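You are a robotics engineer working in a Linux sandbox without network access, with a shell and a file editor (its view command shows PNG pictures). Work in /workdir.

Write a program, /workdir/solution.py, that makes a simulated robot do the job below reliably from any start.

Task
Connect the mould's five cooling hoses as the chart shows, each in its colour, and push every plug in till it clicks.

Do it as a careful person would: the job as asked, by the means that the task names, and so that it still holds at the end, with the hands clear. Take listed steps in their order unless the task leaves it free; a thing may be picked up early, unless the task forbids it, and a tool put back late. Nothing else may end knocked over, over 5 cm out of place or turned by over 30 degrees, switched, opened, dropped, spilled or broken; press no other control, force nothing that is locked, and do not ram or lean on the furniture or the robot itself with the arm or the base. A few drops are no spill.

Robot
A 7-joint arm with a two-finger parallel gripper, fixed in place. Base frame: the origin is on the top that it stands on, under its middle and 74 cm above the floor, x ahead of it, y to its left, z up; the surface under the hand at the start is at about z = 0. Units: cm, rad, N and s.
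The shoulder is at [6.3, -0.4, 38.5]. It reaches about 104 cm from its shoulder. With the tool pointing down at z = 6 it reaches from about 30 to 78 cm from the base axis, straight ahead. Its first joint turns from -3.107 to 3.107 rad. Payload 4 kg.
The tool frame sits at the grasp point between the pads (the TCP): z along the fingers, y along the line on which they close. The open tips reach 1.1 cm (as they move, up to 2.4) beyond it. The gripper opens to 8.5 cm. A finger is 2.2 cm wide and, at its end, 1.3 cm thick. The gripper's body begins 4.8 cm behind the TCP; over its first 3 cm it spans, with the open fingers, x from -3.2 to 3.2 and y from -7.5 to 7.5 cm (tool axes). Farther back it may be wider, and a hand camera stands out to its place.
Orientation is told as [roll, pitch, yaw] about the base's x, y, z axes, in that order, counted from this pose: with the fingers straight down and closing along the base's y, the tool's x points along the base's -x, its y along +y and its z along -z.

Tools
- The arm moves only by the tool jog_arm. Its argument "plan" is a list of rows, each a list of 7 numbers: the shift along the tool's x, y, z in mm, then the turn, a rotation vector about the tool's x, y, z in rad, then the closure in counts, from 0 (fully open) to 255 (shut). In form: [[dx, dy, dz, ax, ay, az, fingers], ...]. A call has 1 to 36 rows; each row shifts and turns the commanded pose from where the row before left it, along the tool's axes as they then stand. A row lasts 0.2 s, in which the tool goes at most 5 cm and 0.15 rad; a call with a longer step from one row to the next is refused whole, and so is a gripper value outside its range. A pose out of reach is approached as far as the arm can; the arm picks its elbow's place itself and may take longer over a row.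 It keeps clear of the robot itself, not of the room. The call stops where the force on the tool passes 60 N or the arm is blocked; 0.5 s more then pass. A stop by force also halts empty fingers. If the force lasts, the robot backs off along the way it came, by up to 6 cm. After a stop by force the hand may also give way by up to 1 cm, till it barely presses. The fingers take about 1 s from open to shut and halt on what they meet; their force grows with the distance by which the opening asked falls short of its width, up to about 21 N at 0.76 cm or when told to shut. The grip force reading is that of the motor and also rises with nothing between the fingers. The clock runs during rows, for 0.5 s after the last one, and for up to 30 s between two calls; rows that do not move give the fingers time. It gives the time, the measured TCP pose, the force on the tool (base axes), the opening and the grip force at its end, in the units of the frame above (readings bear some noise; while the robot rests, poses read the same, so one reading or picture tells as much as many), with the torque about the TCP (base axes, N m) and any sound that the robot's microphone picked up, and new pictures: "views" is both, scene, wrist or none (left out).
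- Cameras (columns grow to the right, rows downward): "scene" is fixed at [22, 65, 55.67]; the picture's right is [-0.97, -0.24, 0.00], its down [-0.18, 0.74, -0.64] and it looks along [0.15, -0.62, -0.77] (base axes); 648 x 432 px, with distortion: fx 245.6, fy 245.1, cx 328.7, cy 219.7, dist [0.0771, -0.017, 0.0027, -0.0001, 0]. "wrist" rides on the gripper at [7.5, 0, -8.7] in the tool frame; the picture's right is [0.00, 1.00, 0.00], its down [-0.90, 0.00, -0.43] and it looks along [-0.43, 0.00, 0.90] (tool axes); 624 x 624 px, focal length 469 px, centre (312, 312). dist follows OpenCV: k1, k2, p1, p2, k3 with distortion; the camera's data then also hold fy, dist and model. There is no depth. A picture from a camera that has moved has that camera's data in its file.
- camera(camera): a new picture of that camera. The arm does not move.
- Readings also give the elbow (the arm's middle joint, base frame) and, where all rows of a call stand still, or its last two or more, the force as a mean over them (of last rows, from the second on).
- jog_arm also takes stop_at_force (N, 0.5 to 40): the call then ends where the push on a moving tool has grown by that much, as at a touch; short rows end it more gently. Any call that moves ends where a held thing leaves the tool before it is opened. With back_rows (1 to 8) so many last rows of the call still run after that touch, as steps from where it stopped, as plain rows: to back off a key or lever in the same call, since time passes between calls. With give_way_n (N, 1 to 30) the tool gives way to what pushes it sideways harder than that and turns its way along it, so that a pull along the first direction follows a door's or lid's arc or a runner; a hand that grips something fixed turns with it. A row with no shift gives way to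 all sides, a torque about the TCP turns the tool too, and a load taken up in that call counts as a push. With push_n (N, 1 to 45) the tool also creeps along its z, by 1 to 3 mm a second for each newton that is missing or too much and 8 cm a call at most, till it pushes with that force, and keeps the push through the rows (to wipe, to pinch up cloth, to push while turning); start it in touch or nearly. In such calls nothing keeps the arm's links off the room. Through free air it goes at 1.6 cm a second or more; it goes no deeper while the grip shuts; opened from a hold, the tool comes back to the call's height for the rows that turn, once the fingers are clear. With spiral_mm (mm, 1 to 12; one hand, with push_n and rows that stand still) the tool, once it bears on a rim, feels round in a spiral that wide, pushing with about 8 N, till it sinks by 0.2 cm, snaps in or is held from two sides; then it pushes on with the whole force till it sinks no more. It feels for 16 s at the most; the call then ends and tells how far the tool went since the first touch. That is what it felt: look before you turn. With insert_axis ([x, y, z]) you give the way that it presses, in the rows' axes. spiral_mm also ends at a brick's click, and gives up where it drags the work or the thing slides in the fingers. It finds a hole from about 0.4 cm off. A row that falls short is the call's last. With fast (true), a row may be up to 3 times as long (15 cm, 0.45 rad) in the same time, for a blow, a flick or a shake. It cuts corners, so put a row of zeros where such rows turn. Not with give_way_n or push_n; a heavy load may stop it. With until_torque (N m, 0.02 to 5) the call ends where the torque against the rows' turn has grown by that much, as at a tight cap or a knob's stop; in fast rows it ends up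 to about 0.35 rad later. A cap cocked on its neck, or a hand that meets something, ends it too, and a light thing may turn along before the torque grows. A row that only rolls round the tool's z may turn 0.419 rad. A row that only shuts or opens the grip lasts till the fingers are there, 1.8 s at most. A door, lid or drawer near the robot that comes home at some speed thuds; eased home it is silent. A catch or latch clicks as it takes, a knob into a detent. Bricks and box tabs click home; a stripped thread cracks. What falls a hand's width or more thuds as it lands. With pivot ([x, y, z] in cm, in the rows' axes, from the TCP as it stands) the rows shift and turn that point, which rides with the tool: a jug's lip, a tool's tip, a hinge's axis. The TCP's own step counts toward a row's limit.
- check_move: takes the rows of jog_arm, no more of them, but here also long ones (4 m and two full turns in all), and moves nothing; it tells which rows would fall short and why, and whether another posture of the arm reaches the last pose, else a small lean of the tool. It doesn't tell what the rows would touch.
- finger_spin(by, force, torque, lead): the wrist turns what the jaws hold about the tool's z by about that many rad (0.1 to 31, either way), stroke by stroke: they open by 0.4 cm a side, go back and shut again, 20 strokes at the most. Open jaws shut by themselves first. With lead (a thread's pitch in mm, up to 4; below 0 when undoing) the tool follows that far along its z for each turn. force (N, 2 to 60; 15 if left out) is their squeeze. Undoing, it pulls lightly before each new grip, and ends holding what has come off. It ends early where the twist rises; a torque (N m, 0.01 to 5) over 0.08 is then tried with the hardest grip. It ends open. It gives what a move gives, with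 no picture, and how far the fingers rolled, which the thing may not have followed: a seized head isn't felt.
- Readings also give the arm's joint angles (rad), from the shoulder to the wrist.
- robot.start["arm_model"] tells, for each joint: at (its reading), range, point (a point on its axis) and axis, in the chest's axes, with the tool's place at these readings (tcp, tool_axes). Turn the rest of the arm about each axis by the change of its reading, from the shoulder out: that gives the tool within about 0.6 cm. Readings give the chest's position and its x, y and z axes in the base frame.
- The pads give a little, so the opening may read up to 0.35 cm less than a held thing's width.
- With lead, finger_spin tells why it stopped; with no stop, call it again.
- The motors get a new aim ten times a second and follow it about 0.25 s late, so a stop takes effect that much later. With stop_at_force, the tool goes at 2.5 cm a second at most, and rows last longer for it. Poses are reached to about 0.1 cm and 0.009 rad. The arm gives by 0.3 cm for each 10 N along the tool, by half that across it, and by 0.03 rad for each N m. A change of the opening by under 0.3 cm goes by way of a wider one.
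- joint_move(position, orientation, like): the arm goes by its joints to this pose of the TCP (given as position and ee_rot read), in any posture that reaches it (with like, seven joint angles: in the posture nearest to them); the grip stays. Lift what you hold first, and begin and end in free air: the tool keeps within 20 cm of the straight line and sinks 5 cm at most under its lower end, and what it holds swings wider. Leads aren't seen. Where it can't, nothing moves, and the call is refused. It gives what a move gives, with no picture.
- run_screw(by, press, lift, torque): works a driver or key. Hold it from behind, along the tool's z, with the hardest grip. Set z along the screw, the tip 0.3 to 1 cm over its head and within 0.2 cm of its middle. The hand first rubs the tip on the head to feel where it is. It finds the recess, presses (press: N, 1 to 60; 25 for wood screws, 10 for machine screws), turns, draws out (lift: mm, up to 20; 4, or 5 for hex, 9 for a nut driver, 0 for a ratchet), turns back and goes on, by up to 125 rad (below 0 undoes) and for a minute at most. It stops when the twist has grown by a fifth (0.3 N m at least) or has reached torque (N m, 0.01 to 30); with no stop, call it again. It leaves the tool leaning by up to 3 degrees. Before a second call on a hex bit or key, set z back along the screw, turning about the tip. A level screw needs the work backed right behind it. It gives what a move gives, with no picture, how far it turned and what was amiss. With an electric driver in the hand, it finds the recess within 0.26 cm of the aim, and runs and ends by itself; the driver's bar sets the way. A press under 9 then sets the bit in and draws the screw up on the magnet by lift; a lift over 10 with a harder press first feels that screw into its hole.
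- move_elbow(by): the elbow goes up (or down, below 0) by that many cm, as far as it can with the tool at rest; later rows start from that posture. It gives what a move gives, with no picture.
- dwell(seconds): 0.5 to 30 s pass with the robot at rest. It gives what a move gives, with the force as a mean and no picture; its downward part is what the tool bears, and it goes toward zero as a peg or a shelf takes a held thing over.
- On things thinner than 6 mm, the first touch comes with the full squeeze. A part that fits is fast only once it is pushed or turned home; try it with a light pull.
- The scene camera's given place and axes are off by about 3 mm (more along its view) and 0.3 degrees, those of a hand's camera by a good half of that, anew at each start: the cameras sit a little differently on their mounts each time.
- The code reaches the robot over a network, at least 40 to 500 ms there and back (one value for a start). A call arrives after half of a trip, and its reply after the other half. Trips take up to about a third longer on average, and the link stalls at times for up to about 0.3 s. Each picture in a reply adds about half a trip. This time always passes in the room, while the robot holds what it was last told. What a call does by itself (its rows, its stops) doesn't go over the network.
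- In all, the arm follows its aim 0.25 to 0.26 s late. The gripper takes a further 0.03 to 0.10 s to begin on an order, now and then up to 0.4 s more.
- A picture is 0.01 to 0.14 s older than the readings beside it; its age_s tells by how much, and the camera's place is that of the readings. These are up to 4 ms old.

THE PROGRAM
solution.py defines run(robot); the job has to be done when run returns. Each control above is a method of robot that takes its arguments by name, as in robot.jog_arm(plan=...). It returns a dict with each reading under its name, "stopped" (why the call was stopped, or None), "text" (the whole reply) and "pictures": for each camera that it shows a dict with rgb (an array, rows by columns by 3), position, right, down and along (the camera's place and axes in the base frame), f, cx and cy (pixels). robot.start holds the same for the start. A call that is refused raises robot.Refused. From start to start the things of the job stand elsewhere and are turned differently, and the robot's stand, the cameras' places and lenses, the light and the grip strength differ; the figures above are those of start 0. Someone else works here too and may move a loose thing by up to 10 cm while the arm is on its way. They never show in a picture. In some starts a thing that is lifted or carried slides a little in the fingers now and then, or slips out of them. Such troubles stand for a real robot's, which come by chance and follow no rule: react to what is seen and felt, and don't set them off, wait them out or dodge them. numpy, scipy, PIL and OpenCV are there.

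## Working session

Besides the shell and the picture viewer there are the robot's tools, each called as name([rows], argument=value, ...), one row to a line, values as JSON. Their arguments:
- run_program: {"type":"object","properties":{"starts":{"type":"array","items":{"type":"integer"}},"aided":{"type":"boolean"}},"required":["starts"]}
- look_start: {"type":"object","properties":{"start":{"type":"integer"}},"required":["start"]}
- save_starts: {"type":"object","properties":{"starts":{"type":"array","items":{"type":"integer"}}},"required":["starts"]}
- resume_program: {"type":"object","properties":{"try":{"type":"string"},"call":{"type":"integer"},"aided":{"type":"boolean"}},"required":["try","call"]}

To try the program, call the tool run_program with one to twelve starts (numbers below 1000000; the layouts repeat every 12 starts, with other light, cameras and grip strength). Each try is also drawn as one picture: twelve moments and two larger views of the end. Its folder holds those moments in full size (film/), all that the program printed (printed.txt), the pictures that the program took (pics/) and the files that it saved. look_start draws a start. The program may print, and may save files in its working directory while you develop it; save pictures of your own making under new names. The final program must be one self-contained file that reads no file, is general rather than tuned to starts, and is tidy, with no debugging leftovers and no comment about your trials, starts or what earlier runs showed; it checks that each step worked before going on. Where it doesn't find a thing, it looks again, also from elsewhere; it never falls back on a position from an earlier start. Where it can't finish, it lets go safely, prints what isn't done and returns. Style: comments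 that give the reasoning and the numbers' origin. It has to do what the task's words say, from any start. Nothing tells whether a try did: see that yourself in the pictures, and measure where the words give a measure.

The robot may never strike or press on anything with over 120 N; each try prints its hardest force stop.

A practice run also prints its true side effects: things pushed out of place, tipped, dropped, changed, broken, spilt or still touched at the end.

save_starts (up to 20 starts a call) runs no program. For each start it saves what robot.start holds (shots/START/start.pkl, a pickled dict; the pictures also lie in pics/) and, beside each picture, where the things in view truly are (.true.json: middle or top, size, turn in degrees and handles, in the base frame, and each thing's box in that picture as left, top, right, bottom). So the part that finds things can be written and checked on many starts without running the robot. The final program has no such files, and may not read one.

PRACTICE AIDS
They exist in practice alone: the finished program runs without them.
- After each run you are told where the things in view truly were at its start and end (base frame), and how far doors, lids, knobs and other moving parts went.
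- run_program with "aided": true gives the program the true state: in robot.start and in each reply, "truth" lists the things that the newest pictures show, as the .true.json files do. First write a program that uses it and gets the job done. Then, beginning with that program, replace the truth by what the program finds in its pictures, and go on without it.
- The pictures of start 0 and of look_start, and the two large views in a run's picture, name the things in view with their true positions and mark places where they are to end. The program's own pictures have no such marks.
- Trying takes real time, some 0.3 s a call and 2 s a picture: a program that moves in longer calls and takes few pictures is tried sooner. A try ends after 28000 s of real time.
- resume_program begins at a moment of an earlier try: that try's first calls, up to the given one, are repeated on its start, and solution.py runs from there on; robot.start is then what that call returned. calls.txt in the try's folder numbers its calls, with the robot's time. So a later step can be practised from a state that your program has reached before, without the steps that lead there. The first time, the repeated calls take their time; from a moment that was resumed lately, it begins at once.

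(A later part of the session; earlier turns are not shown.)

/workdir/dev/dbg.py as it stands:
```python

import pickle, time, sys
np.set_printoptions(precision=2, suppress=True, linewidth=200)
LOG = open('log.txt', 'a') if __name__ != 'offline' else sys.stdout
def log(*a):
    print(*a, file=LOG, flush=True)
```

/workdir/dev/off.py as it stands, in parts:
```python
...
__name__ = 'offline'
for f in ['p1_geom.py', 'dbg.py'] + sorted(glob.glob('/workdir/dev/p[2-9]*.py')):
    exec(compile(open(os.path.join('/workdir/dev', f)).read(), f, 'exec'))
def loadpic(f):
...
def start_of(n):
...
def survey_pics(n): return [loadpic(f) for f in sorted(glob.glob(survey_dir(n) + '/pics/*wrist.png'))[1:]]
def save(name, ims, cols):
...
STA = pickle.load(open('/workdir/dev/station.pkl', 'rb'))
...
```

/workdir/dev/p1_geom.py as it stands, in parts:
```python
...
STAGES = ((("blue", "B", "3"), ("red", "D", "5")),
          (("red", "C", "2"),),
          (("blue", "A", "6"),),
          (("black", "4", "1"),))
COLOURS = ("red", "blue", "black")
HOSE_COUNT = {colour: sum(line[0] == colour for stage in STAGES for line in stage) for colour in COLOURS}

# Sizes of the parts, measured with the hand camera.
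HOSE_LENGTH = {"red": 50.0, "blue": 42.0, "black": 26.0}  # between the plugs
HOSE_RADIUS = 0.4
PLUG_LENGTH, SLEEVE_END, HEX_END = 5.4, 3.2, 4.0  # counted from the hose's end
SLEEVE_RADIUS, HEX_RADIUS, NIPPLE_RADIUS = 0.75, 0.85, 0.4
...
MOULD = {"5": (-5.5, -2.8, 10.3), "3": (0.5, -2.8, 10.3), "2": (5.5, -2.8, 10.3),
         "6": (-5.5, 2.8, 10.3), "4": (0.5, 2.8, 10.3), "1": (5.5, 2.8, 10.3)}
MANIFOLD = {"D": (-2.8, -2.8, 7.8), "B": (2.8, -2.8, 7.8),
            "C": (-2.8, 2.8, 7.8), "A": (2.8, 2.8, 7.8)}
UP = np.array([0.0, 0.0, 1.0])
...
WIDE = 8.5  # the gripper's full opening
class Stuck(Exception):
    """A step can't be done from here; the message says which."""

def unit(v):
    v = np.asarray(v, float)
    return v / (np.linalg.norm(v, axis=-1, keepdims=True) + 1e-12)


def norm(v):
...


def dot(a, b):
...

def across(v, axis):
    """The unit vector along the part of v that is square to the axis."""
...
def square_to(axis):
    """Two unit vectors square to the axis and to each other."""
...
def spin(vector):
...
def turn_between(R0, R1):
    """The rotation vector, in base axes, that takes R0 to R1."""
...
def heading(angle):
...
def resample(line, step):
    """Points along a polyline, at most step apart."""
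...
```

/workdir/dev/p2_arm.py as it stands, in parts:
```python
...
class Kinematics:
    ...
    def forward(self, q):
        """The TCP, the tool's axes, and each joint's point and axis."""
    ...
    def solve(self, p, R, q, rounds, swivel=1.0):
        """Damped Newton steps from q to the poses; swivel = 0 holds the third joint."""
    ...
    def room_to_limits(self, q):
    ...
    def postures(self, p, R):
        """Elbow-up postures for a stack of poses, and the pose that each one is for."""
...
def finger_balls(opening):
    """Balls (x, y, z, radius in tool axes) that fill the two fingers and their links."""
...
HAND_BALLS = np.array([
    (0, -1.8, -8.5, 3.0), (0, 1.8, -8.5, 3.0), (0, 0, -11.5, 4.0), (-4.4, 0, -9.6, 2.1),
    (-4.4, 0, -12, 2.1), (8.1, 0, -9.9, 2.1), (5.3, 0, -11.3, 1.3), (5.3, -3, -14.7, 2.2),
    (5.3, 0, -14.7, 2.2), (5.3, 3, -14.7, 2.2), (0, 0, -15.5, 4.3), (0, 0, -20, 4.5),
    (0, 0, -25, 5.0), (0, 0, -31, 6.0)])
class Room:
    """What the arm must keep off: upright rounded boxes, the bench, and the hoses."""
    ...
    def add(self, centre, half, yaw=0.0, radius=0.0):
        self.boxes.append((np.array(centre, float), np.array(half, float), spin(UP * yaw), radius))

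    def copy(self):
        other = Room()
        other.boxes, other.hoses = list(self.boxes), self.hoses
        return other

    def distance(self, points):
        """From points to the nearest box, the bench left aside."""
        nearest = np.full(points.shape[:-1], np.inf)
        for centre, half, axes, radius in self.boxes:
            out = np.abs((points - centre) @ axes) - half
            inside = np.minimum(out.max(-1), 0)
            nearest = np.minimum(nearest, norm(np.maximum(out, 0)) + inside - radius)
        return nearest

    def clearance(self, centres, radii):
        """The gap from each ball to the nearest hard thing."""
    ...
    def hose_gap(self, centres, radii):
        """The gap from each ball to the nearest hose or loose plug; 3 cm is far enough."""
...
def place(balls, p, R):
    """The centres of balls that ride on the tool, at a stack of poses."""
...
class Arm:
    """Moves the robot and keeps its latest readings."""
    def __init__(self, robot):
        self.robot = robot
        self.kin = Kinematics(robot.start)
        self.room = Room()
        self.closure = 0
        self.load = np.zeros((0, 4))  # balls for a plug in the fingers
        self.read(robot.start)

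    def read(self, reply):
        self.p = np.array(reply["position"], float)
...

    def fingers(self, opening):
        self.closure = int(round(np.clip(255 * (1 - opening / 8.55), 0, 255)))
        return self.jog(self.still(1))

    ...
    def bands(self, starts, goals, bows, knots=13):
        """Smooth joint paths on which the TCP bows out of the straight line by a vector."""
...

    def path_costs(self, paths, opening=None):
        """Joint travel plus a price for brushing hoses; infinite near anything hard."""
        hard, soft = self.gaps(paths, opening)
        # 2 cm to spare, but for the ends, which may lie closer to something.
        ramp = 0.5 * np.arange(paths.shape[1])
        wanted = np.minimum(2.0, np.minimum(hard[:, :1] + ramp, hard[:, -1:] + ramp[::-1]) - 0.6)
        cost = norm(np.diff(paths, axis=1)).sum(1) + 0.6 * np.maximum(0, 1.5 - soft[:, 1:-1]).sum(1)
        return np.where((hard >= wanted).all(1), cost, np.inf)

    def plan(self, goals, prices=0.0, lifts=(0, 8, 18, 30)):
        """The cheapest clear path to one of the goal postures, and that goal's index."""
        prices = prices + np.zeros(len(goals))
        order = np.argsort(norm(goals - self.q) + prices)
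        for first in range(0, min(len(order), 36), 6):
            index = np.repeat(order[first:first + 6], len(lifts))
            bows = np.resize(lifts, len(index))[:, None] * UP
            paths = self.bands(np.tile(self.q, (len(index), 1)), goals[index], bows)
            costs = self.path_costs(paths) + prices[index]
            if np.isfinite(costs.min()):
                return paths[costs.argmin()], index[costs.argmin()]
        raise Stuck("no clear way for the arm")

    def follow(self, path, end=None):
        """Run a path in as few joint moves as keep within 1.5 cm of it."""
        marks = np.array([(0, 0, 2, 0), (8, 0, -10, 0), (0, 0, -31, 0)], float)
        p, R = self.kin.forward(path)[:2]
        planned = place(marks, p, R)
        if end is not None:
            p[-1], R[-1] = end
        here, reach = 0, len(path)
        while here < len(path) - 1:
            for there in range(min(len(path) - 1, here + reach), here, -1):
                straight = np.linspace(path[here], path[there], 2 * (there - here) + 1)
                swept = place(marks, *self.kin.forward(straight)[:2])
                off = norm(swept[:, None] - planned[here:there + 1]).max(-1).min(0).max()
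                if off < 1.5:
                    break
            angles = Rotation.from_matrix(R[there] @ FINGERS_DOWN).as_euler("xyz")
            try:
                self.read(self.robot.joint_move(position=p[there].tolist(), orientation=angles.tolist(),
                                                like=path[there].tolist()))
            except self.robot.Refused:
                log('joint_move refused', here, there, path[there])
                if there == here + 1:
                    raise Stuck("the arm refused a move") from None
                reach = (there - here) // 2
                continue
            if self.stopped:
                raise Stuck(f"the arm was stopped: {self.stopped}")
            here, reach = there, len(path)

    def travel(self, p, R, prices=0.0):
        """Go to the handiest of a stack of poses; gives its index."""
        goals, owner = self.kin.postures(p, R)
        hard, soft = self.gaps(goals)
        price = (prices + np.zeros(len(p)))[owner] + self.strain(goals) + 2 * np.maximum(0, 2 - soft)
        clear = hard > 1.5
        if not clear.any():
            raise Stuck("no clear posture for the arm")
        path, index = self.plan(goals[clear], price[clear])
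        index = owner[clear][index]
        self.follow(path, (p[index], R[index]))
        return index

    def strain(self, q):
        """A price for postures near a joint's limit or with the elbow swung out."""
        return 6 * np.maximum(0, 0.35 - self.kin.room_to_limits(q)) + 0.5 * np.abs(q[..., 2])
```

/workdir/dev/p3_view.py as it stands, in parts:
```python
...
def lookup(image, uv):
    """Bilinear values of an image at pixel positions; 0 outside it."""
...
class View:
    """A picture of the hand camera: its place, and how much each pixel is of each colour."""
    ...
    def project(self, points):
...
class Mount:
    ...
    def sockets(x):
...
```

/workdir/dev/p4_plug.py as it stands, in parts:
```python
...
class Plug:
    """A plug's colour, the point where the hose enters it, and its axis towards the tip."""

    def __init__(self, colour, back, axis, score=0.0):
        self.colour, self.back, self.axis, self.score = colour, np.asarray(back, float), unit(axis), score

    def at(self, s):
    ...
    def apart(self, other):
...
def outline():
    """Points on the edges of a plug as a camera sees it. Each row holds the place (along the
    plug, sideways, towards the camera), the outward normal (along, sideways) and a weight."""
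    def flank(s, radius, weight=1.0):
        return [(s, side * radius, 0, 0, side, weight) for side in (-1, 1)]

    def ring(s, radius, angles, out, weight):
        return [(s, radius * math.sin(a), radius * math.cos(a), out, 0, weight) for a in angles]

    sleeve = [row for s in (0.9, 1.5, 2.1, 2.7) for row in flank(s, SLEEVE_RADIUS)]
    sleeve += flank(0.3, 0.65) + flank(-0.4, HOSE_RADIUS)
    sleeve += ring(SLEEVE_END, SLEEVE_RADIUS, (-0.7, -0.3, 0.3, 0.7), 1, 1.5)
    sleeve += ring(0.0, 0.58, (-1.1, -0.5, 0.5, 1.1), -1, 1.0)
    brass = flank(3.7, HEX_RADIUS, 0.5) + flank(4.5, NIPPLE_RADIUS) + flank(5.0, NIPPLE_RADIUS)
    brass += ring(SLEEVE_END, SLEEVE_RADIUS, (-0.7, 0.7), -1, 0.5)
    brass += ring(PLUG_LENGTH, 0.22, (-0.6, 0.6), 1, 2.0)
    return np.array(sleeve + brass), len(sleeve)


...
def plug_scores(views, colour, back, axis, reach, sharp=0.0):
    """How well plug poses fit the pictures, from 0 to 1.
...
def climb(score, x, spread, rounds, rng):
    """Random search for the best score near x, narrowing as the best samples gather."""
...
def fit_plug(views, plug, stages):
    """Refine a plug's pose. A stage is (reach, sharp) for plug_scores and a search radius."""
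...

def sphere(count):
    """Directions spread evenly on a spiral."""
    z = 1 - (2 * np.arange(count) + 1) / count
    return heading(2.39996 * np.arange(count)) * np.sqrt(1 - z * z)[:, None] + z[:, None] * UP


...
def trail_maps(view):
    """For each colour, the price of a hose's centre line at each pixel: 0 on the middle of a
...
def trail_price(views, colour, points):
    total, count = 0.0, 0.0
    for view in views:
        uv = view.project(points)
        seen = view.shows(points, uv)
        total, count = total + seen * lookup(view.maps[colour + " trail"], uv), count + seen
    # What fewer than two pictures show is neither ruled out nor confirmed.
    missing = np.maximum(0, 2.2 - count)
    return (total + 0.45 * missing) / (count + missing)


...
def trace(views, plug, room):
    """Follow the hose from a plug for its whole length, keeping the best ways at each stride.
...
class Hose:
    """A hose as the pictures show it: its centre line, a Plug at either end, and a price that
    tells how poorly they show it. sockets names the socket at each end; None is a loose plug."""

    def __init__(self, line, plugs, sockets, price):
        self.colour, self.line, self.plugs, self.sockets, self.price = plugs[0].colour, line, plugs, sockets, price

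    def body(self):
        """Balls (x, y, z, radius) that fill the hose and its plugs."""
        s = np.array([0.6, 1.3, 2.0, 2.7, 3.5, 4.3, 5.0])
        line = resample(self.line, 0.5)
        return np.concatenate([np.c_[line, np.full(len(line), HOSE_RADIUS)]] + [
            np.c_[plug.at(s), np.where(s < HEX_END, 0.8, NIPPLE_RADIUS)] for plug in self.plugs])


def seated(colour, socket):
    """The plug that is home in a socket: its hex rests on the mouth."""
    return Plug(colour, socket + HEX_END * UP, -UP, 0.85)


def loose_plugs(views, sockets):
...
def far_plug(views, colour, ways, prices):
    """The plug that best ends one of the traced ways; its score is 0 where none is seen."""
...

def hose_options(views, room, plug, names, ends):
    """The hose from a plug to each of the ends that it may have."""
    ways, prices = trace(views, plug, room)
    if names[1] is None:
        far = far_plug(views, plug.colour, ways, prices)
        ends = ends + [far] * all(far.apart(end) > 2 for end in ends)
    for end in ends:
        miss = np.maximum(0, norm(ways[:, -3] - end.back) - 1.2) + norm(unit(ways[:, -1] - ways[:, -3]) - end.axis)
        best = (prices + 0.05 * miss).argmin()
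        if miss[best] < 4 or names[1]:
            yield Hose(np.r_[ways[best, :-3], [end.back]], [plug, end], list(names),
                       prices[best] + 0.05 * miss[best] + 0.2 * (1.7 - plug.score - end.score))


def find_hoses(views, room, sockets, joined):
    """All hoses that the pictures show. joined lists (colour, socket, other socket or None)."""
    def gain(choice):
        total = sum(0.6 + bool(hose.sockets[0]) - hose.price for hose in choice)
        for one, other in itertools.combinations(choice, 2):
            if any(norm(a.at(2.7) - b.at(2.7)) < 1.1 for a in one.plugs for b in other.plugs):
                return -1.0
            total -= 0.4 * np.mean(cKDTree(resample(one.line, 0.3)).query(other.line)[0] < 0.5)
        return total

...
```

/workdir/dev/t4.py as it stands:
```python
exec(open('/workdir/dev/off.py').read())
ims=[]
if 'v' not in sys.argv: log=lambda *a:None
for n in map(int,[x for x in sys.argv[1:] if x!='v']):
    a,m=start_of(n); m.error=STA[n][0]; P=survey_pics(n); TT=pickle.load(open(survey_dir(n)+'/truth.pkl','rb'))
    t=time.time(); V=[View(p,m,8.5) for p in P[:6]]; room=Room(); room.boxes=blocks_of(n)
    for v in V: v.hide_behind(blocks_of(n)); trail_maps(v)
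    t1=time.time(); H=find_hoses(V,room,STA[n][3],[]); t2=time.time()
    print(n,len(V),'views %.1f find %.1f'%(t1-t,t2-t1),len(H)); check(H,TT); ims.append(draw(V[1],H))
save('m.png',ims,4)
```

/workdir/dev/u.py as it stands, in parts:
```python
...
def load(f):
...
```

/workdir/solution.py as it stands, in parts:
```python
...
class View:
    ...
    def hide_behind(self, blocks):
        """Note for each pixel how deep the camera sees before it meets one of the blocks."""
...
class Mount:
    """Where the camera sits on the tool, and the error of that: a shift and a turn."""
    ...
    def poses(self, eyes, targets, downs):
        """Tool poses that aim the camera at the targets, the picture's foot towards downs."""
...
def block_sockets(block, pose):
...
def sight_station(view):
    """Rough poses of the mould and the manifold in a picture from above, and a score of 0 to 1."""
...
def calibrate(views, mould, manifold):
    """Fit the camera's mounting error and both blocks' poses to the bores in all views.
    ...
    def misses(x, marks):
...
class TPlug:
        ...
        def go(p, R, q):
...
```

View /workdir/v/m.png

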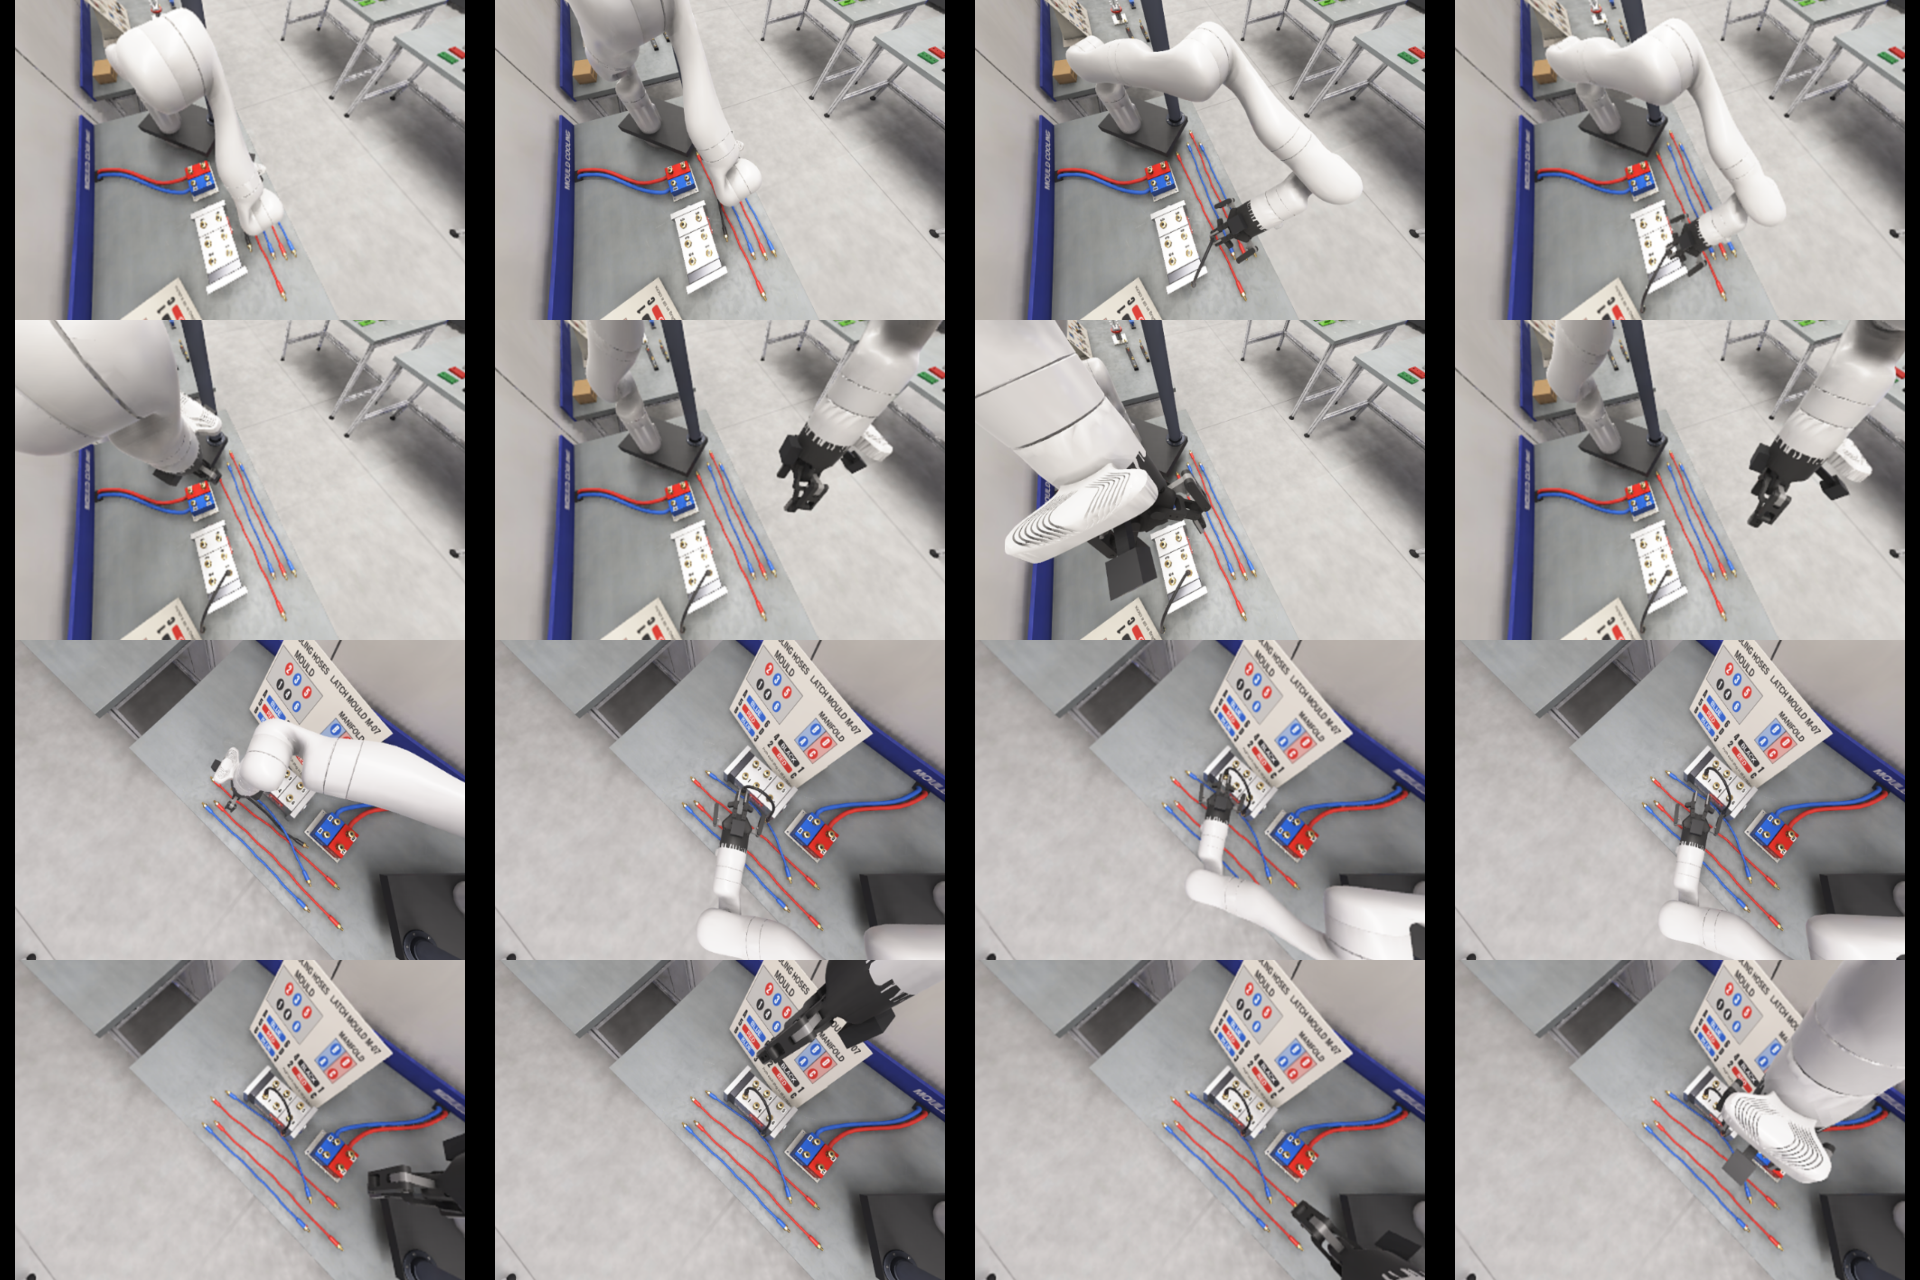

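```bash
cd /workdir/dev
python3 - <<'EOF'
s=open('p4_plug.py').read()
s=s.replace('''def sphere(count):''','''def fit_held(view, plug, R):
    """Refine the pose of a plug between the pads, which leave it only their own plane.

    One picture tells its distance by its length, but its tilt only faintly, so it is taken
    to have stayed as it was unless the picture says otherwise."""
    rng, flat = np.random.default_rng(0), R[:, 1]
    frame = np.array([plug.axis, np.cross(flat, plug.axis), flat])

    def pose(x):
        axis = unit(plug.axis + x[:, 3:] @ frame[1:])
        return plug.at(2.2) + x[:, :3] @ frame - 2.2 * axis, axis

    def score(x, reach, sharp):
        unlikely = np.log1p((x / [0.4, 0.4, 0.12, 0.05, 0.03]) ** 2).sum(1)
        return plug_scores([view], plug.colour, *pose(x), reach, sharp) - 0.012 * unlikely

    slides = np.arange(-2.0, 2.1, 0.1)[:, None] * np.eye(5)[0]
    x = slides[score(slides, 0.3, 0.0).argmax()]
    for reach, sharp, radius in ((0.25, 0.0, 0.3), (0.12, 0.5, 0.2), (0.1, 0.75, 0.1)):
        x = climb(lambda y: score(y, reach, sharp), x, radius * np.array([0.6, 1, 0.3, 0.3, 0.1]), 9, rng)
    back, axis = pose(x[None])
    return Plug(plug.colour, back[0], axis[0], plug_scores([view], plug.colour, back, axis, 0.25)[0])


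def sphere(count):''')
s=s.replace('''def hose_options(views, room, plug, names, ends):
    """The hose from a plug to each of the ends that it may have."""
    ways, prices = trace(views, plug, room)
    if names[1] is None:
        far = far_plug(views, plug.colour, ways, prices)
        ends = ends + [far] * all(far.apart(end) > 2 for end in ends)
    for end in ends:
        miss = np.maximum(0, norm(ways[:, -3] - end.back) - 1.2) + norm(unit(ways[:, -1] - ways[:, -3]) - end.axis)
        best = (prices + 0.05 * miss).argmin()
        if miss[best] < 4 or names[1]:
            yield Hose(np.r_[ways[best, :-3], [end.back]], [plug, end], list(names),
                       prices[best] + 0.05 * miss[best] + 0.2 * (1.7 - plug.score - end.score))
''','''def hose_options(views, room, plug, ends, known):
    """The hose from a plug to each of the ends that it may have; known if there is but one."""
    ways, prices = trace(views, plug, room)
    if not known:
        far = far_plug(views, plug.colour, ways, prices)
        ends = ends + [far] * all(far.apart(end) > 2 for end in ends)
    for end in ends:
        miss = np.maximum(0, norm(ways[:, -3] - end.back) - 1.2) + norm(unit(ways[:, -1] - ways[:, -3]) - end.axis)
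        best = (prices + 0.05 * miss).argmin()
        if miss[best] < 4:
            line = np.r_[ways[best, :-3], [end.back]]
            price = prices[best] + 0.05 * miss[best] + 0.2 * (1.7 - plug.score - end.score)
            yield Hose(line[::-1], [end, plug], price) if end.socket else Hose(line, [plug, end], price)
''')
s=s.replace('''    """A hose as the pictures show it: its centre line, a Plug at either end, and a price that
    tells how poorly they show it. sockets names the socket at each end; None is a loose plug."""

    def __init__(self, line, plugs, sockets, price):
        self.colour, self.line, self.plugs, self.sockets, self.price = plugs[0].colour, line, plugs, sockets, price
''','''    """A hose as the pictures show it: its centre line, a Plug at either end (a seated one
    first), and a price that tells how poorly they show it."""

    def __init__(self, line, plugs, price):
        self.line, self.plugs, self.price = line, plugs, price
        self.colour, self.seated = plugs[0].colour, sum(plug.socket is not None for plug in plugs)
''')
s=s.replace('''def seated(colour, socket):
    """The plug that is home in a socket: its hex rests on the mouth."""
    return Plug(colour, socket + HEX_END * UP, -UP, 0.85)
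''','''def seated(colour, name, sockets):
    """The plug that is home in a socket: its hex rests on the mouth."""
    return Plug(colour, sockets[name] + HEX_END * UP, -UP, 0.85, name)
''')
s=s.replace('''    def __init__(self, colour, back, axis, score=0.0):
        self.colour, self.back, self.axis, self.score = colour, np.asarray(back, float), unit(axis), score
''','''    def __init__(self, colour, back, axis, score=0.0, socket=None):
        self.colour, self.back, self.axis = colour, np.asarray(back, float), unit(axis)
        self.score, self.socket = score, socket

    def moved(self, p, R):
        return Plug(self.colour, p + R @ self.back, R @ self.axis, self.score)

    def in_tool(self, p, R):
        return self.moved(-R.T @ p, R.T)
''')
i=s.index('def find_hoses')
s=s[:i]+'''def find_hoses(views, room, sockets, home):
    """All hoses that the pictures show; home names the sockets that have their plugs."""
    def gain(choice):
        total = sum(0.6 + 0.3 * hose.seated - hose.price for hose in choice)
        for one, other in itertools.combinations(choice, 2):
            if any(norm(a.at(2.7) - b.at(2.7)) < 1.1 for a in one.plugs for b in other.plugs):
                return -1.0
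            total -= 0.4 * np.mean(cKDTree(resample(one.line, 0.3)).query(other.line)[0] < 0.5)
        return total

    plugs, hoses = loose_plugs(views, np.array(list(sockets.values()))), []
    for colour in COLOURS:
        lines = [[seated(colour, name, sockets) for name in names if name in home]
                 for kind, *names in CHART if kind == colour]
        ends = [line[0] for line in lines if len(line) == 1]
        wanted = sum(2 - len(line) for line in lines)
        ends += [plug for plug in plugs if plug.colour == colour][:wanted + bool(wanted)]
        options = []
        for line in lines:
            for way in (line, line[::-1]) if len(line) == 2 else ():
                options += hose_options(views, room, way[0], way[1:], True)
        for plug in ends:
            partners = [end for end in ends if end is not plug and not (end.socket and plug.socket)]
            options += hose_options(views, room, plug, partners, False)
        choices = (choice for size in range(len(lines) + 1) for choice in itertools.combinations(options, size))
        # No more hoses can lie loose than the chart has lines not yet begun.
        hoses += max((choice for choice in choices if sum(not hose.seated for hose in choice) <= lines.count([])), key=gain)
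    return hoses
'''
s=s.replace("    return (total + 0.45 * missing) / (count + missing)","    return (total + 0.55 * missing) / (count + missing)")
open('p4_plug.py','w').write(s)
s=open('p1_geom.py').read()
s=s.replace('HOSE_COUNT = {colour: sum(line[0] == colour for stage in STAGES for line in stage) for colour in COLOURS}\n','')
s=s.replace('COLOURS = (','CHART = [line for stage in STAGES for line in stage]\nCOLOURS = (')
open('p1_geom.py','w').write(s)
EOF
cat > t6.py <<'EOF'
exec(open('/workdir/dev/off.py').read())
import re
def tool_of(pic,m):
    R=Rotation.from_matrix(np.column_stack([pic['right'],pic['down'],pic['along']])@m.axes.T).as_matrix(); return pic['position']-R@m.place,R
for d,n,cases in (('010_start10',10,[(34,'blue',45,'B',(-.09,-.27,-.13)),(97,'red',45,'D',(.01,-.26,-.13)),(150,'red',45,'C',(.03,-.06,-.03)),(182,'red',45,'2',(-.07,-.47,.17)),(213,'blue',45,'A',(.03,-.07,.07)),(244,'blue',35,'6',(.03,-.47,.07))]),
      ('011_start6',6,[(None,'black',45,'1',(.01,.07,.08))]),('011_start4',4,[(None,'black',12,'1',(.23,-.56,.37))])):
    a,m=start_of(n); m.error=STA[n][0]; Rm=spin(UP*STA[n][1][2])
    for k,col,lean,name,off in cases:
        S=STA[n][3][name]
        if k is None:
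            for f in sorted(glob.glob(f'/workdir/runs/{d}/pics/*wrist.png')):
                if norm(tool_of(loadpic(f),m)[0]-S)<6.5: break
        else: f=f'/workdir/runs/{d}/pics/{k:03d}_wrist'
        pic=loadpic(f); p,R=tool_of(pic,m); v=View(pic,m,None)
        g=Plug(col,S+6.1*UP,-UP); t=time.time(); r=fit_held(v,g,R)
        print(name,col,'true',np.array(off),'fit',Rm.T@(r.at(2.7)-g.at(2.7)),'tip',Rm.T@(r.at(5.4)-g.at(5.4)),'axis',Rm.T@r.axis,'%.2f'%r.score,'%.2fs'%(time.time()-t))
EOF
python3 t6.py; python3 -c "
exec(open('/workdir/dev/off.py').read())
for n in range(12):
    mo=STA[n][1]; s=pickle.load(open(f'/workdir/shots/{n}/start.pkl','rb')); print(n,spin(UP*mo[2]).T@(s['pictures']['scene']['position']-np.r_[mo[:2],0]),end='; ')"
```

```text
B blue true [-0.09 -0.27 -0.13] fit [-0.   -0.38 -0.21] tip [-0.03 -0.05 -0.19] axis [-0.01  0.12 -0.99] 0.85 0.08s
D red true [ 0.01 -0.26 -0.13] fit [ 0.15 -0.35 -0.14] tip [ 0.1   0.01 -0.12] axis [-0.02  0.14 -0.99] 0.84 0.08s
C red true [ 0.03 -0.06 -0.03] fit [ 0.19 -0.15 -0.01] tip [0.18 0.2  0.01] axis [-0.    0.13 -0.99] 0.75 0.09s
2 red true [-0.07 -0.47  0.17] fit [ 0.08 -0.57  0.13] tip [ 0.21 -0.2   0.16] axis [ 0.05  0.13 -0.99] 0.93 0.07s
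A blue true [ 0.03 -0.07  0.07] fit [ 0.12 -0.21  0.07] tip [0.19 0.15 0.09] axis [ 0.02  0.13 -0.99] 0.93 0.07s
6 blue true [ 0.03 -0.47  0.07] fit [ 0.14 -0.26  0.03] tip [0.11 0.14 0.06] axis [-0.01  0.15 -0.99] 0.93 0.08s
1 black true [0.01 0.07 0.08] fit [-0.07  0.09  0.  ] tip [-0.1   0.7   0.07] axis [-0.01  0.23 -0.97] 0.59 0.09s
1 black true [ 0.23 -0.56  0.37] fit [ 0.16 -0.26  0.26] tip [ 0.02 -0.01  0.28] axis [-0.05  0.09 -0.99] 0.57 0.11s
0 [-28.12  54.06  55.67]; 1 [ 3.66  1.16 71.67]; 2 [-55.05  29.01  71.67]; 3 [ 9.26 31.67 71.67]; 4 [-3.54 24.37 71.67]; 5 [ 1.53 39.38 71.67]; 6 [ 8.62  6.12 71.67]; 7 [-15.56  36.47  71.67]; 8 [-86.76  37.94  71.67]; 9 [-95.34  65.5   55.67]; 10 [-20.06  49.03  55.67]; 11 [39.9  64.   71.67]; 
```

```bash
cd /workdir/dev; python3 - <<'EOF'
exec(open('/workdir/dev/off.py').read())
for d,n in (('010_start10',10),('011_start6',6),('011_start4',4)):
    Rm=spin(UP*STA[n][1][2])
    for T in pickle.load(open(f'/workdir/runs/{d}/truth.pkl','rb')):
        for t in T:
            for name,S in STA[n][3].items():
                if t['name']=='hose plug' and norm(np.array(t['centre'])-S-3.4*UP)<.8:
                    e=[np.array(c) for h in T if 'corners' in h and h['name'].endswith(' hose') for c in h['corners']]; e=min(e,key=lambda x:norm(x-t['centre']))
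                    print(name,Rm.T@(t['centre']-S),t['tilt'],t['foot_top_z'],Rm.T@(t['centre']-e))
EOF
python3 - <<'EOF'
exec(open('/workdir/dev/off.py').read())
def tool_of(pic,m):
    R=Rotation.from_matrix(np.column_stack([pic['right'],pic['down'],pic['along']])@m.axes.T).as_matrix(); return pic['position']-R@m.place,R
a,m=start_of(10); m.error=STA[10][0]; print(m.error); Rm=spin(UP*STA[10][1][2])
# profile along the near side of plugs whose true pose is known
for k,name,off in ((34,'B',(-.09,-.27,-.13)),(97,'D',(.01,-.26,-.13)),(182,'2',(-.07,-.47,.17)),(213,'A',(.03,-.07,.07))):
    pic=loadpic(f'/workdir/runs/010_start10/pics/{k:03d}_wrist'); v=View(pic,m,None); g=Plug('red',STA[10][3][name]+6.1*UP+Rm@off,-UP)
    n=across(v.eye-g.back,g.axis); side=np.cross(n,UP); out=[]
    for s0,r in ((0,.58),(3.2,.75),(5.4,.22)):
        s=s0+np.arange(-.35,.35,.01); c=np.mean([lookup(v.rgb,v.project(g.at(s)+n*r*math.cos(a)+side*r*math.sin(a))) for a in (-.4,-.2,0,.2,.4)],0)
        e=norm(c[4:]-c[:-4]); out.append(s[2:-2][e.argmax()])
    print(name,np.array(out),np.diff(out))
EOF
```

```text
B [-0.09 -0.27  3.27] 1 [8.4, 13.8] [ 0.   0.  -2.5]
B [ 0.11 -0.17  2.67] 2 [7.8, 13.2] [ 0.   0.  -2.5]
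D [ 0.01 -0.26  3.27] 1 [8.4, 13.9] [ 0.   0.  -2.5]
C [ 0.03 -0.06  3.37] 1 [8.5, 14.0] [ 0.   0.1 -2.5]
2 [-0.07 -0.47  3.57] 3 [11.1, 16.7] [ 0.1 -0.  -2.5]
A [ 0.03 -0.07  3.47] 2 [8.6, 14.1] [ 0.1 -0.  -3.5]
6 [ 0.03 -0.47  3.47] 1 [11.1, 16.5] [-0.1  0.  -4.4]
1 [0.01 0.07 3.48] 1 [11.0, 16.5] [ 0.   0.  -2.5]
1 [ 0.23 -0.56  3.77] 0 [11.3, 16.7] [-0.07 -0.07 -2.5 ]
[ 0.12 -0.15 -0.16 -0.   -0.   -0.  ]
B [0.06 3.18 5.52] [3.12 2.34]
D [-0.01  3.1   5.46] [3.11 2.36]
2 [0.04 3.15 5.47] [3.11 2.32]
A [0.   3.1  5.43] [3.1  2.33]
```

```bash
cd /workdir/dev; sed -i 's/= 5.4, 3.2, 4.0/= 5.4, 3.1, 4.0/' p1_geom.py; sed -i 's/ring(PLUG_LENGTH, 0.22, (-0.6, 0.6), 1, 2.0)/ring(PLUG_LENGTH, 0.3, (-0.5, 0.5), 1, 2.0)/' p4_plug.py; python3 t6.py; python3 - <<'EOF'
exec(open('/workdir/dev/off.py').read())
def tool_of(pic,m):
    R=Rotation.from_matrix(np.column_stack([pic['right'],pic['down'],pic['along']])@m.axes.T).as_matrix(); return pic['position']-R@m.place,R
ims=[]
for d,n in (('011_start6',6),('011_start4',4)):
    a,m=start_of(n); S=STA[n][3]['1']
    for f in sorted(glob.glob(f'/workdir/runs/{d}/pics/*wrist.png')):
        pic=loadpic(f); p=tool_of(pic,m)[0]
        if norm(p-S)<22 and p[2]>12 and len(ims)<(3 if n==6 else 6):
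            ims.append(cv2.resize(pic['rgb'][270:530,252:372],None,fx=2.5,fy=2.5,interpolation=cv2.INTER_CUBIC))
save('m.png',ims,6)
EOF
```

```text
B blue true [-0.09 -0.27 -0.13] fit [-0.   -0.26 -0.21] tip [-0.04 -0.23 -0.21] axis [-0.01  0.01 -1.  ] 0.84 0.08s
D red true [ 0.01 -0.26 -0.13] fit [ 0.15 -0.24 -0.15] tip [ 0.09 -0.2  -0.15] axis [-0.02  0.02 -1.  ] 0.85 0.08s
C red true [ 0.03 -0.06 -0.03] fit [ 0.15 -0.05 -0.02] tip [ 0.08  0.   -0.02] axis [-0.02  0.02 -1.  ] 0.75 0.08s
2 red true [-0.07 -0.47  0.17] fit [ 0.08 -0.48  0.12] tip [ 0.21 -0.42  0.13] axis [ 0.05  0.02 -1.  ] 0.93 0.08s
A blue true [ 0.03 -0.07  0.07] fit [ 0.12 -0.09  0.05] tip [ 0.2  -0.04  0.06] axis [ 0.03  0.02 -1.  ] 0.92 0.08s
6 blue true [ 0.03 -0.47  0.07] fit [ 0.14 -0.26 -0.01] tip [ 0.11 -0.07 -0.  ] axis [-0.01  0.07 -1.  ] 0.93 0.08s
1 black true [0.01 0.07 0.08] fit [-0.07  0.05 -0.02] tip [-0.12  0.27 -0.01] axis [-0.02  0.08 -1.  ] 0.59 0.09s
1 black true [ 0.23 -0.56  0.37] fit [ 0.23 -0.39  0.27] tip [ 0.16 -0.24  0.27] axis [-0.03  0.05 -1.  ] 0.58 0.07s
```

View /workdir/v/m.png

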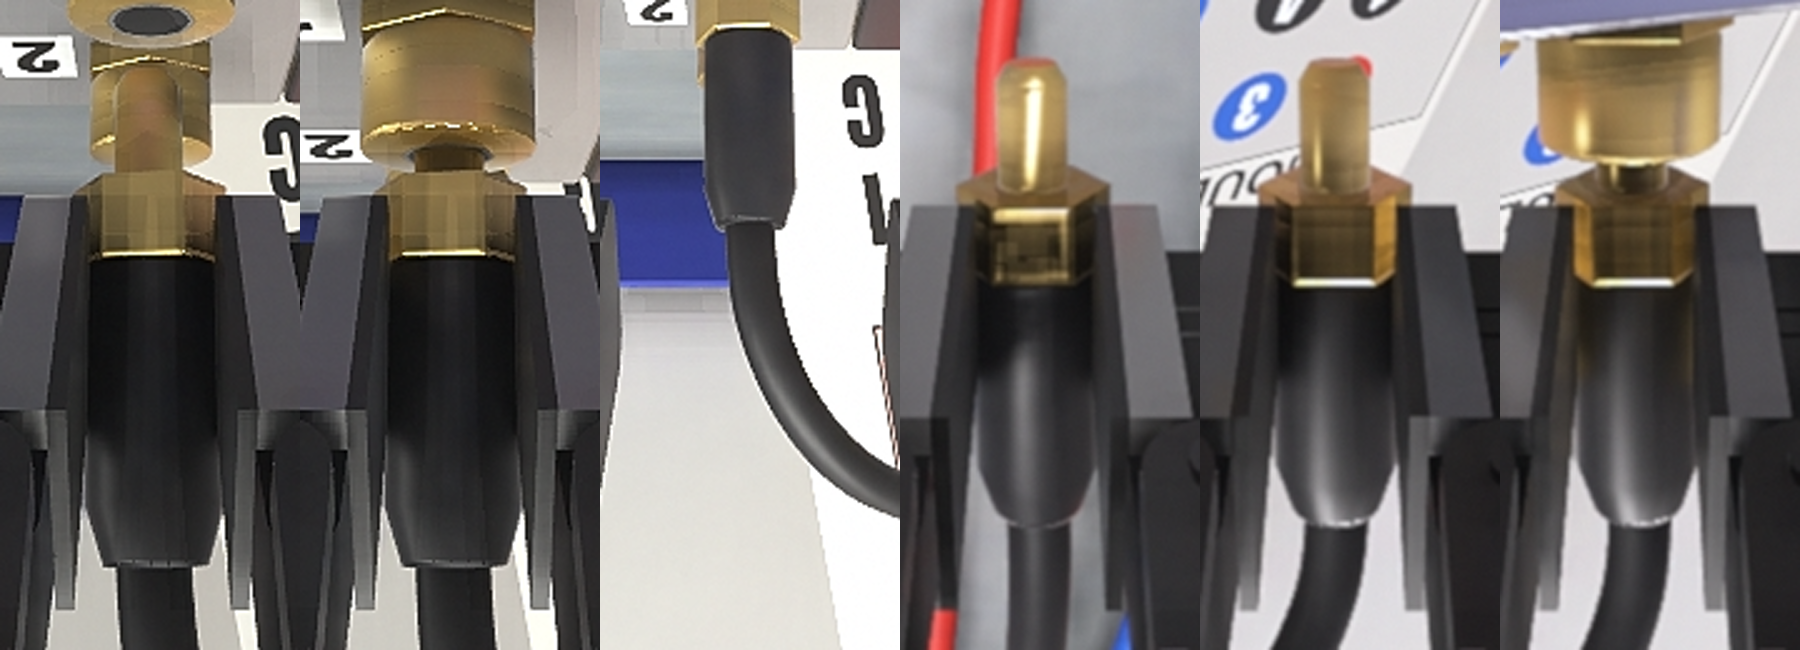

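```bash
cd /workdir/dev; cat > p5_hold.py <<'EOF'

# ---------------------------------------------------------------- ways to hold

# The pads are 2.2 cm wide and end 2.35 cm beyond the TCP when nearly shut. On a leaning
# hand this corner of them is the one that reaches down round a plug.
PAD_CORNER = np.array([-1.1, 0.0, 2.35])
READY = 2.3  # the opening on the way in: 0.4 cm to spare on each side of a sleeve
LEANS = np.radians([45, 35, 55, 25, 12, 0])  # of the fingers towards the tip, from square on
ROLLS = np.radians(np.r_[0:360:15, -6, 6])  # round the plug, from straight above


def holds(points, axes, leans, rolls):
    """Tool poses that put the pads on a round thing at one of the points, clear of the bench.

    Gives the poses, and for each its point's index, its lean and how far the pads reach
    past the thing's axis."""
    index, lean, roll = (grid.ravel() for grid in np.meshgrid(np.arange(len(points)), leans, rolls))
    axis, cos, sin = axes[index], np.cos(lean)[:, None], np.sin(lean)[:, None]
    below = across(-UP + [1e-3, 0, 0], axis)
    inward = below * np.cos(roll)[:, None] + np.cross(axis, below) * np.sin(roll)[:, None]
    x, z = axis * cos - inward * sin, axis * sin + inward * cos
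    R = np.stack([x, np.cross(z, x), z], -1)
    # The pads' other corner may lead by 1.5 cm at most, or it would land on the socket.
    p = points[index] + axis * np.minimum(0, 1.5 - 2.2 * cos) - R @ PAD_CORNER
    corners = np.array([(x, y * (READY / 2 + 1.3), PAD_CORNER[2]) for x in (-1.1, 1.1) for y in (-1, 1)])
    height = place(corners, p, R)[..., 2].min(1) - 0.13
    depth = np.minimum(0.7, height / np.maximum(-inward[:, 2], 1e-3))
    fits = depth > 0.2
    return (p + inward * depth[:, None])[fits], R[fits], index[fits], lean[fits], depth[fits]


def crowding(room, p, R, backs=(0.0, 1.2, 3.0, 7.0)):
    """A price for what is near the hand as it comes in along its fingers; infinite if it can't."""
    fingers = finger_balls(READY)
    between = np.array([(x, y, z, 0.5) for x in (-0.5, 0.5) for y in (-0.6, 0.6) for z in (0.7, 1.7)])
    balls = np.r_[between, fingers, HAND_BALLS]
    pads = balls[:, 3] < 0.7
    centres = place(balls, p[:, None] - np.array(backs)[:, None] * R[:, None, :, 2], R[:, None])
    hard = (room.clearance(centres, balls[:, 3]) + 0.9 * pads).min((1, 2))
    soft = room.hose_gap(centres, balls[:, 3]).min(1)
    # The hand may brush a hose aside, but the pads mustn't land on one or take it in.
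    pinched, brushed = soft[:, pads].min(1), soft[:, ~pads].min(1)
    price = 2 * np.maximum(0, 1.2 - hard) + 4 * np.maximum(0, 0.4 - pinched) + np.maximum(0, 0.8 - brushed)
    return np.where((hard > 0.3) & (pinched > -0.15) & (brushed > -2.0), price, np.inf)


def plug_holds(room, plug, leans=LEANS, rolls=ROLLS):
    """The clear holds on a plug's sleeve that let it be stood in a socket, the best first."""
    p, R, _, lean, depth = holds(plug.at(2.2)[None], plug.axis[None], leans, rolls)
    # At 45 degrees the hand clears the bench when taking the plug and the block when seating it.
    price = crowding(room, p, R) + 5 * np.maximum(0, 0.6 - depth) + 2 * np.abs(lean - LEANS[0])
    order = [i for i in np.argsort(price) if price[i] < np.inf and depth[i] > 0.35]
    return p[order], R[order], price[order], lean[order]


def stood_up(held, headings):
    """The tool's axes that point a held plug down, the fingers towards each of the headings."""
    inward = across(UP, held.axis)
    own = np.column_stack([held.axis, inward, np.cross(held.axis, inward)])
    flat = heading(headings)
    return np.stack([0 * flat - UP, flat, np.cross(-UP, flat)], -1) @ own.T
EOF
cat > p6_job.py <<'EOF'

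# ---------------------------------------------------------------- the station

class Station:
    """The mould and the manifold, found and measured; and the looks at the hoses round them."""

    # Camera places and what they aim at, in the mould's frame: two from the front and two from
    # above. The hoses run along u, so it is this difference that tells their height.
    VIEWS = (((-26, 33, 44), (-20, 8, 6)), ((-27, 3, 55), (-22, 11, 4)),
             ((5, 3, 55), (2, 11, 4)), ((5, 33, 44), (0, 8, 6)))
    MORE_VIEWS = (((-10, 18, 60), (-10, 4, 6)), ((22, 14, 48), (6, 0, 6)), ((-12, -12, 52), (-8, -2, 6)))
    # The bores show dark, and so can be measured, from 15 to 35 degrees off their axis.
    SOCKET_VIEWS = (((0, 17, 38), (-3, 0, 10)), ((-14, 3, 41), (-12, 0, 9)), ((-21, 16, 36), (-22, 0, 8)),
                    ((12, 8, 40), (0, 0, 10)), ((-32, 10, 38), (-22, 0, 8)))

    def __init__(self, arm):
        self.arm = arm
        self.mount = Mount(arm, arm.robot.start["pictures"]["wrist"])
        self.blocks = Room()
        self.sockets, self.hoses = {}, []
        self.origin, self.axes, self.yaw = np.zeros(3), np.eye(3), 0.0

    def world(self, uvz):
        return self.origin + np.asarray(uvz, float) @ self.axes.T

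    def local(self, points):
        return (points - self.origin) @ self.axes

    def picture(self, fingers_hide=True):
        picture = self.arm.robot.camera(camera="wrist")["pictures"]["wrist"]
        view = View(picture, self.mount, self.arm.opening if fingers_hide else None)
        view.hide_behind(self.blocks.boxes)
        return view

    def look(self, eye, target, rolls=None):
        """A picture from near eye, as a list; it is empty if the arm can't get there."""
        rolls = np.arange(8) * math.pi / 4 if rolls is None else rolls
        shift, roll = (grid.ravel() for grid in np.meshgrid([0, 7, -7, -14], rolls))
        eyes = eye + shift[:, None] * unit(eye * [1, 1, 0])
        try:
            self.arm.travel(*self.mount.poses(eyes, target, heading(self.yaw + roll)), 0.25 * np.abs(shift))
        except NoWay:
            log('no way to look from', self.local(eye))
            return []
        return [self.picture()]

    def find(self):
        """Look round from high up till the pattern of the ten sockets shows, then measure it."""
        first, best = math.atan2(self.arm.p[1], self.arm.p[0]), (None, None, 0.0)
        for turn, radius in ((0, 45), (-0.45, 55), (0.45, 55), (0, 65), (-0.9, 50), (0.9, 50), (-1.4, 50), (1.4, 50)):
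            spot = radius * heading(first + turn)
            for view in self.look(45 * heading(first + turn) + 68 * UP, spot):
                best = max(best, sight_station(view), key=lambda sighting: sighting[2])
            log('sight', turn, best)
            if best[2] > 0.8:
                break
        if best[2] < 0.55:
            raise Stuck("the mould wasn't found")
        mould, manifold = best[:2]
        self.furnish(mould, manifold)
        views = self.sweep(self.VIEWS)
        for count, (eye, target) in enumerate(self.SOCKET_VIEWS, 1):
            # Different rolls tell the camera's mounting error from the blocks' places.
            views += self.look(self.world(eye), self.world(target), 2.1 * count + np.array([0, 0.7, -0.7]))
            if count >= 3:
                self.mount.error, *poses, self.sockets, fitting = calibrate(views, mould, manifold)
                if all(sum(name in block for _, name in fitting) >= 6 for block in (MOULD, MANIFOLD)):
                    self.furnish(*poses)
                    return views
        raise Stuck("the sockets couldn't be measured")

    def furnish(self, mould, manifold):
        """Put the blocks into the arm's room. Their sizes are measured with the hand camera."""
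        self.origin, self.yaw, self.axes = np.r_[mould[:2], 0], mould[2], spin(UP * mould[2])
        room = Room()
        room.add(self.world((0.7, 0, 4.15)), (11.7, 5.6, 4.15), self.yaw)
        room.add(np.r_[manifold[:2], 2.9], (5.6, 5.0, 2.9), manifold[2])
        self.blocks.boxes = room.boxes[:1] + room.boxes[-2:]
        for u in (-9.9, 11.3):
            room.add(self.world((u, 0, 4.2)), (1.1, 6.6, 4.2), self.yaw)  # the end plates
        room.add(self.world((-11.5, 0, 4.2)), (0.6, 3, 3), self.yaw)  # the locating ring
        room.add(self.world((-2.5, 5.9, 5.5)), (3.5, 0.4, 1.2), self.yaw)  # the latch
        room.add(np.r_[manifold[:2], 0.4], (7.5, 5.6, 0.4), manifold[2])  # the manifold's foot
        for at in {**block_sockets(MOULD, mould), **block_sockets(MANIFOLD, manifold)}.values():
            room.add(at - 2 * UP, (0.4, 0.4, 1.4), self.yaw, radius=0.6)
        # The chart, 42 cm wide and 27 high, stands loose somewhere behind the mould.
        room.add(self.world((15, -25, 14)), (30, 18, 15), self.yaw)
        room.add(self.world((0, -60, 50)), (150, 17, 60), self.yaw)  # the wall
        self.arm.room = room
        self.arm.bows = np.array([(0, 0, 0), (0, 0, 8), (0, 0, 18), (0, 0, 30), (0, 12, 5), (12, 8, 12),
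                                  (-12, 8, 12)]) @ self.axes.T

    def sweep(self, places):
        if self.arm.opening < WIDE - 0.5:
            self.arm.fingers(WIDE)  # that takes the fingers out of most of the picture
        nearest = min(places, places[::-1], key=lambda order: norm(self.world(order[0][0]) - self.arm.p))
        return [view for eye, target in nearest for view in self.look(self.world(eye), self.world(target))]

    def survey(self, home, views=None, thorough=False):
        """Trace all hoses, from more places if one is missing or doubtful."""
        views = views or self.sweep(self.VIEWS)
        for more in ([], self.MORE_VIEWS):
            if more or not thorough:
                views += self.sweep(more) if more else []
                for view in views:
                    view.hide_behind(self.blocks.boxes)
                    trail_maps(view)
                self.hoses = find_hoses(views, self.blocks, self.sockets, home)
                self.arm.room = self.room_without()
                log_hoses(self, views)
                if len(self.hoses) == len(CHART) and all(hose.price < SURE for hose in self.hoses):
                    return

    def room_without(self, hose=None, near=None, span=8.0):
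        """The arm's room with the hoses in it, but for one of them or its part near a point."""
        bodies = [np.zeros((0, 4))]
        for other in self.hoses:
            body = other.body()
            if other is not hose:
                bodies.append(body)
            elif near is not None:
                bodies.append(body[norm(body[:, :3] - near) > span])
        return self.arm.room.with_hoses(np.concatenate(bodies))


# ---------------------------------------------------------------- the work

SURE = 0.42  # rightly traced hoses come to a price of 0.1 to 0.3, lost traces to over 0.5
DEPTH = PLUG_LENGTH - HEX_END  # of a seated nipple
DETOUR = 6.0  # the price of having to move a hose before its plug can be taken


def partner(name):
    return next(line[3 - line.index(name)] for line in CHART if name in line)


class Job:
    def __init__(self, robot):
        self.arm = Arm(robot)
        self.station = Station(self.arm)
        self.home = set()  # the sockets whose plugs have clicked in
        self.misses = []  # the plugs, as they lay, that couldn't be taken or seated
        self.front = 0.0  # the bench is known to reach this far to the front

    def work(self):
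        arm, station = self.arm, self.station
        arm.line(arm.p + 8 * UP, step=4)
        station.survey(self.home, station.find())
        for _ in range(45):
            self.front = max([self.front] + [v for hose in station.hoses for _, v, z in station.local(hose.line) if z < 1])
            try:
                self.step()
                troubled = False
            except Stuck as trouble:
                print(f"Looking again: {trouble}.")
                log('TROUBLE', trouble)
                self.let_go()
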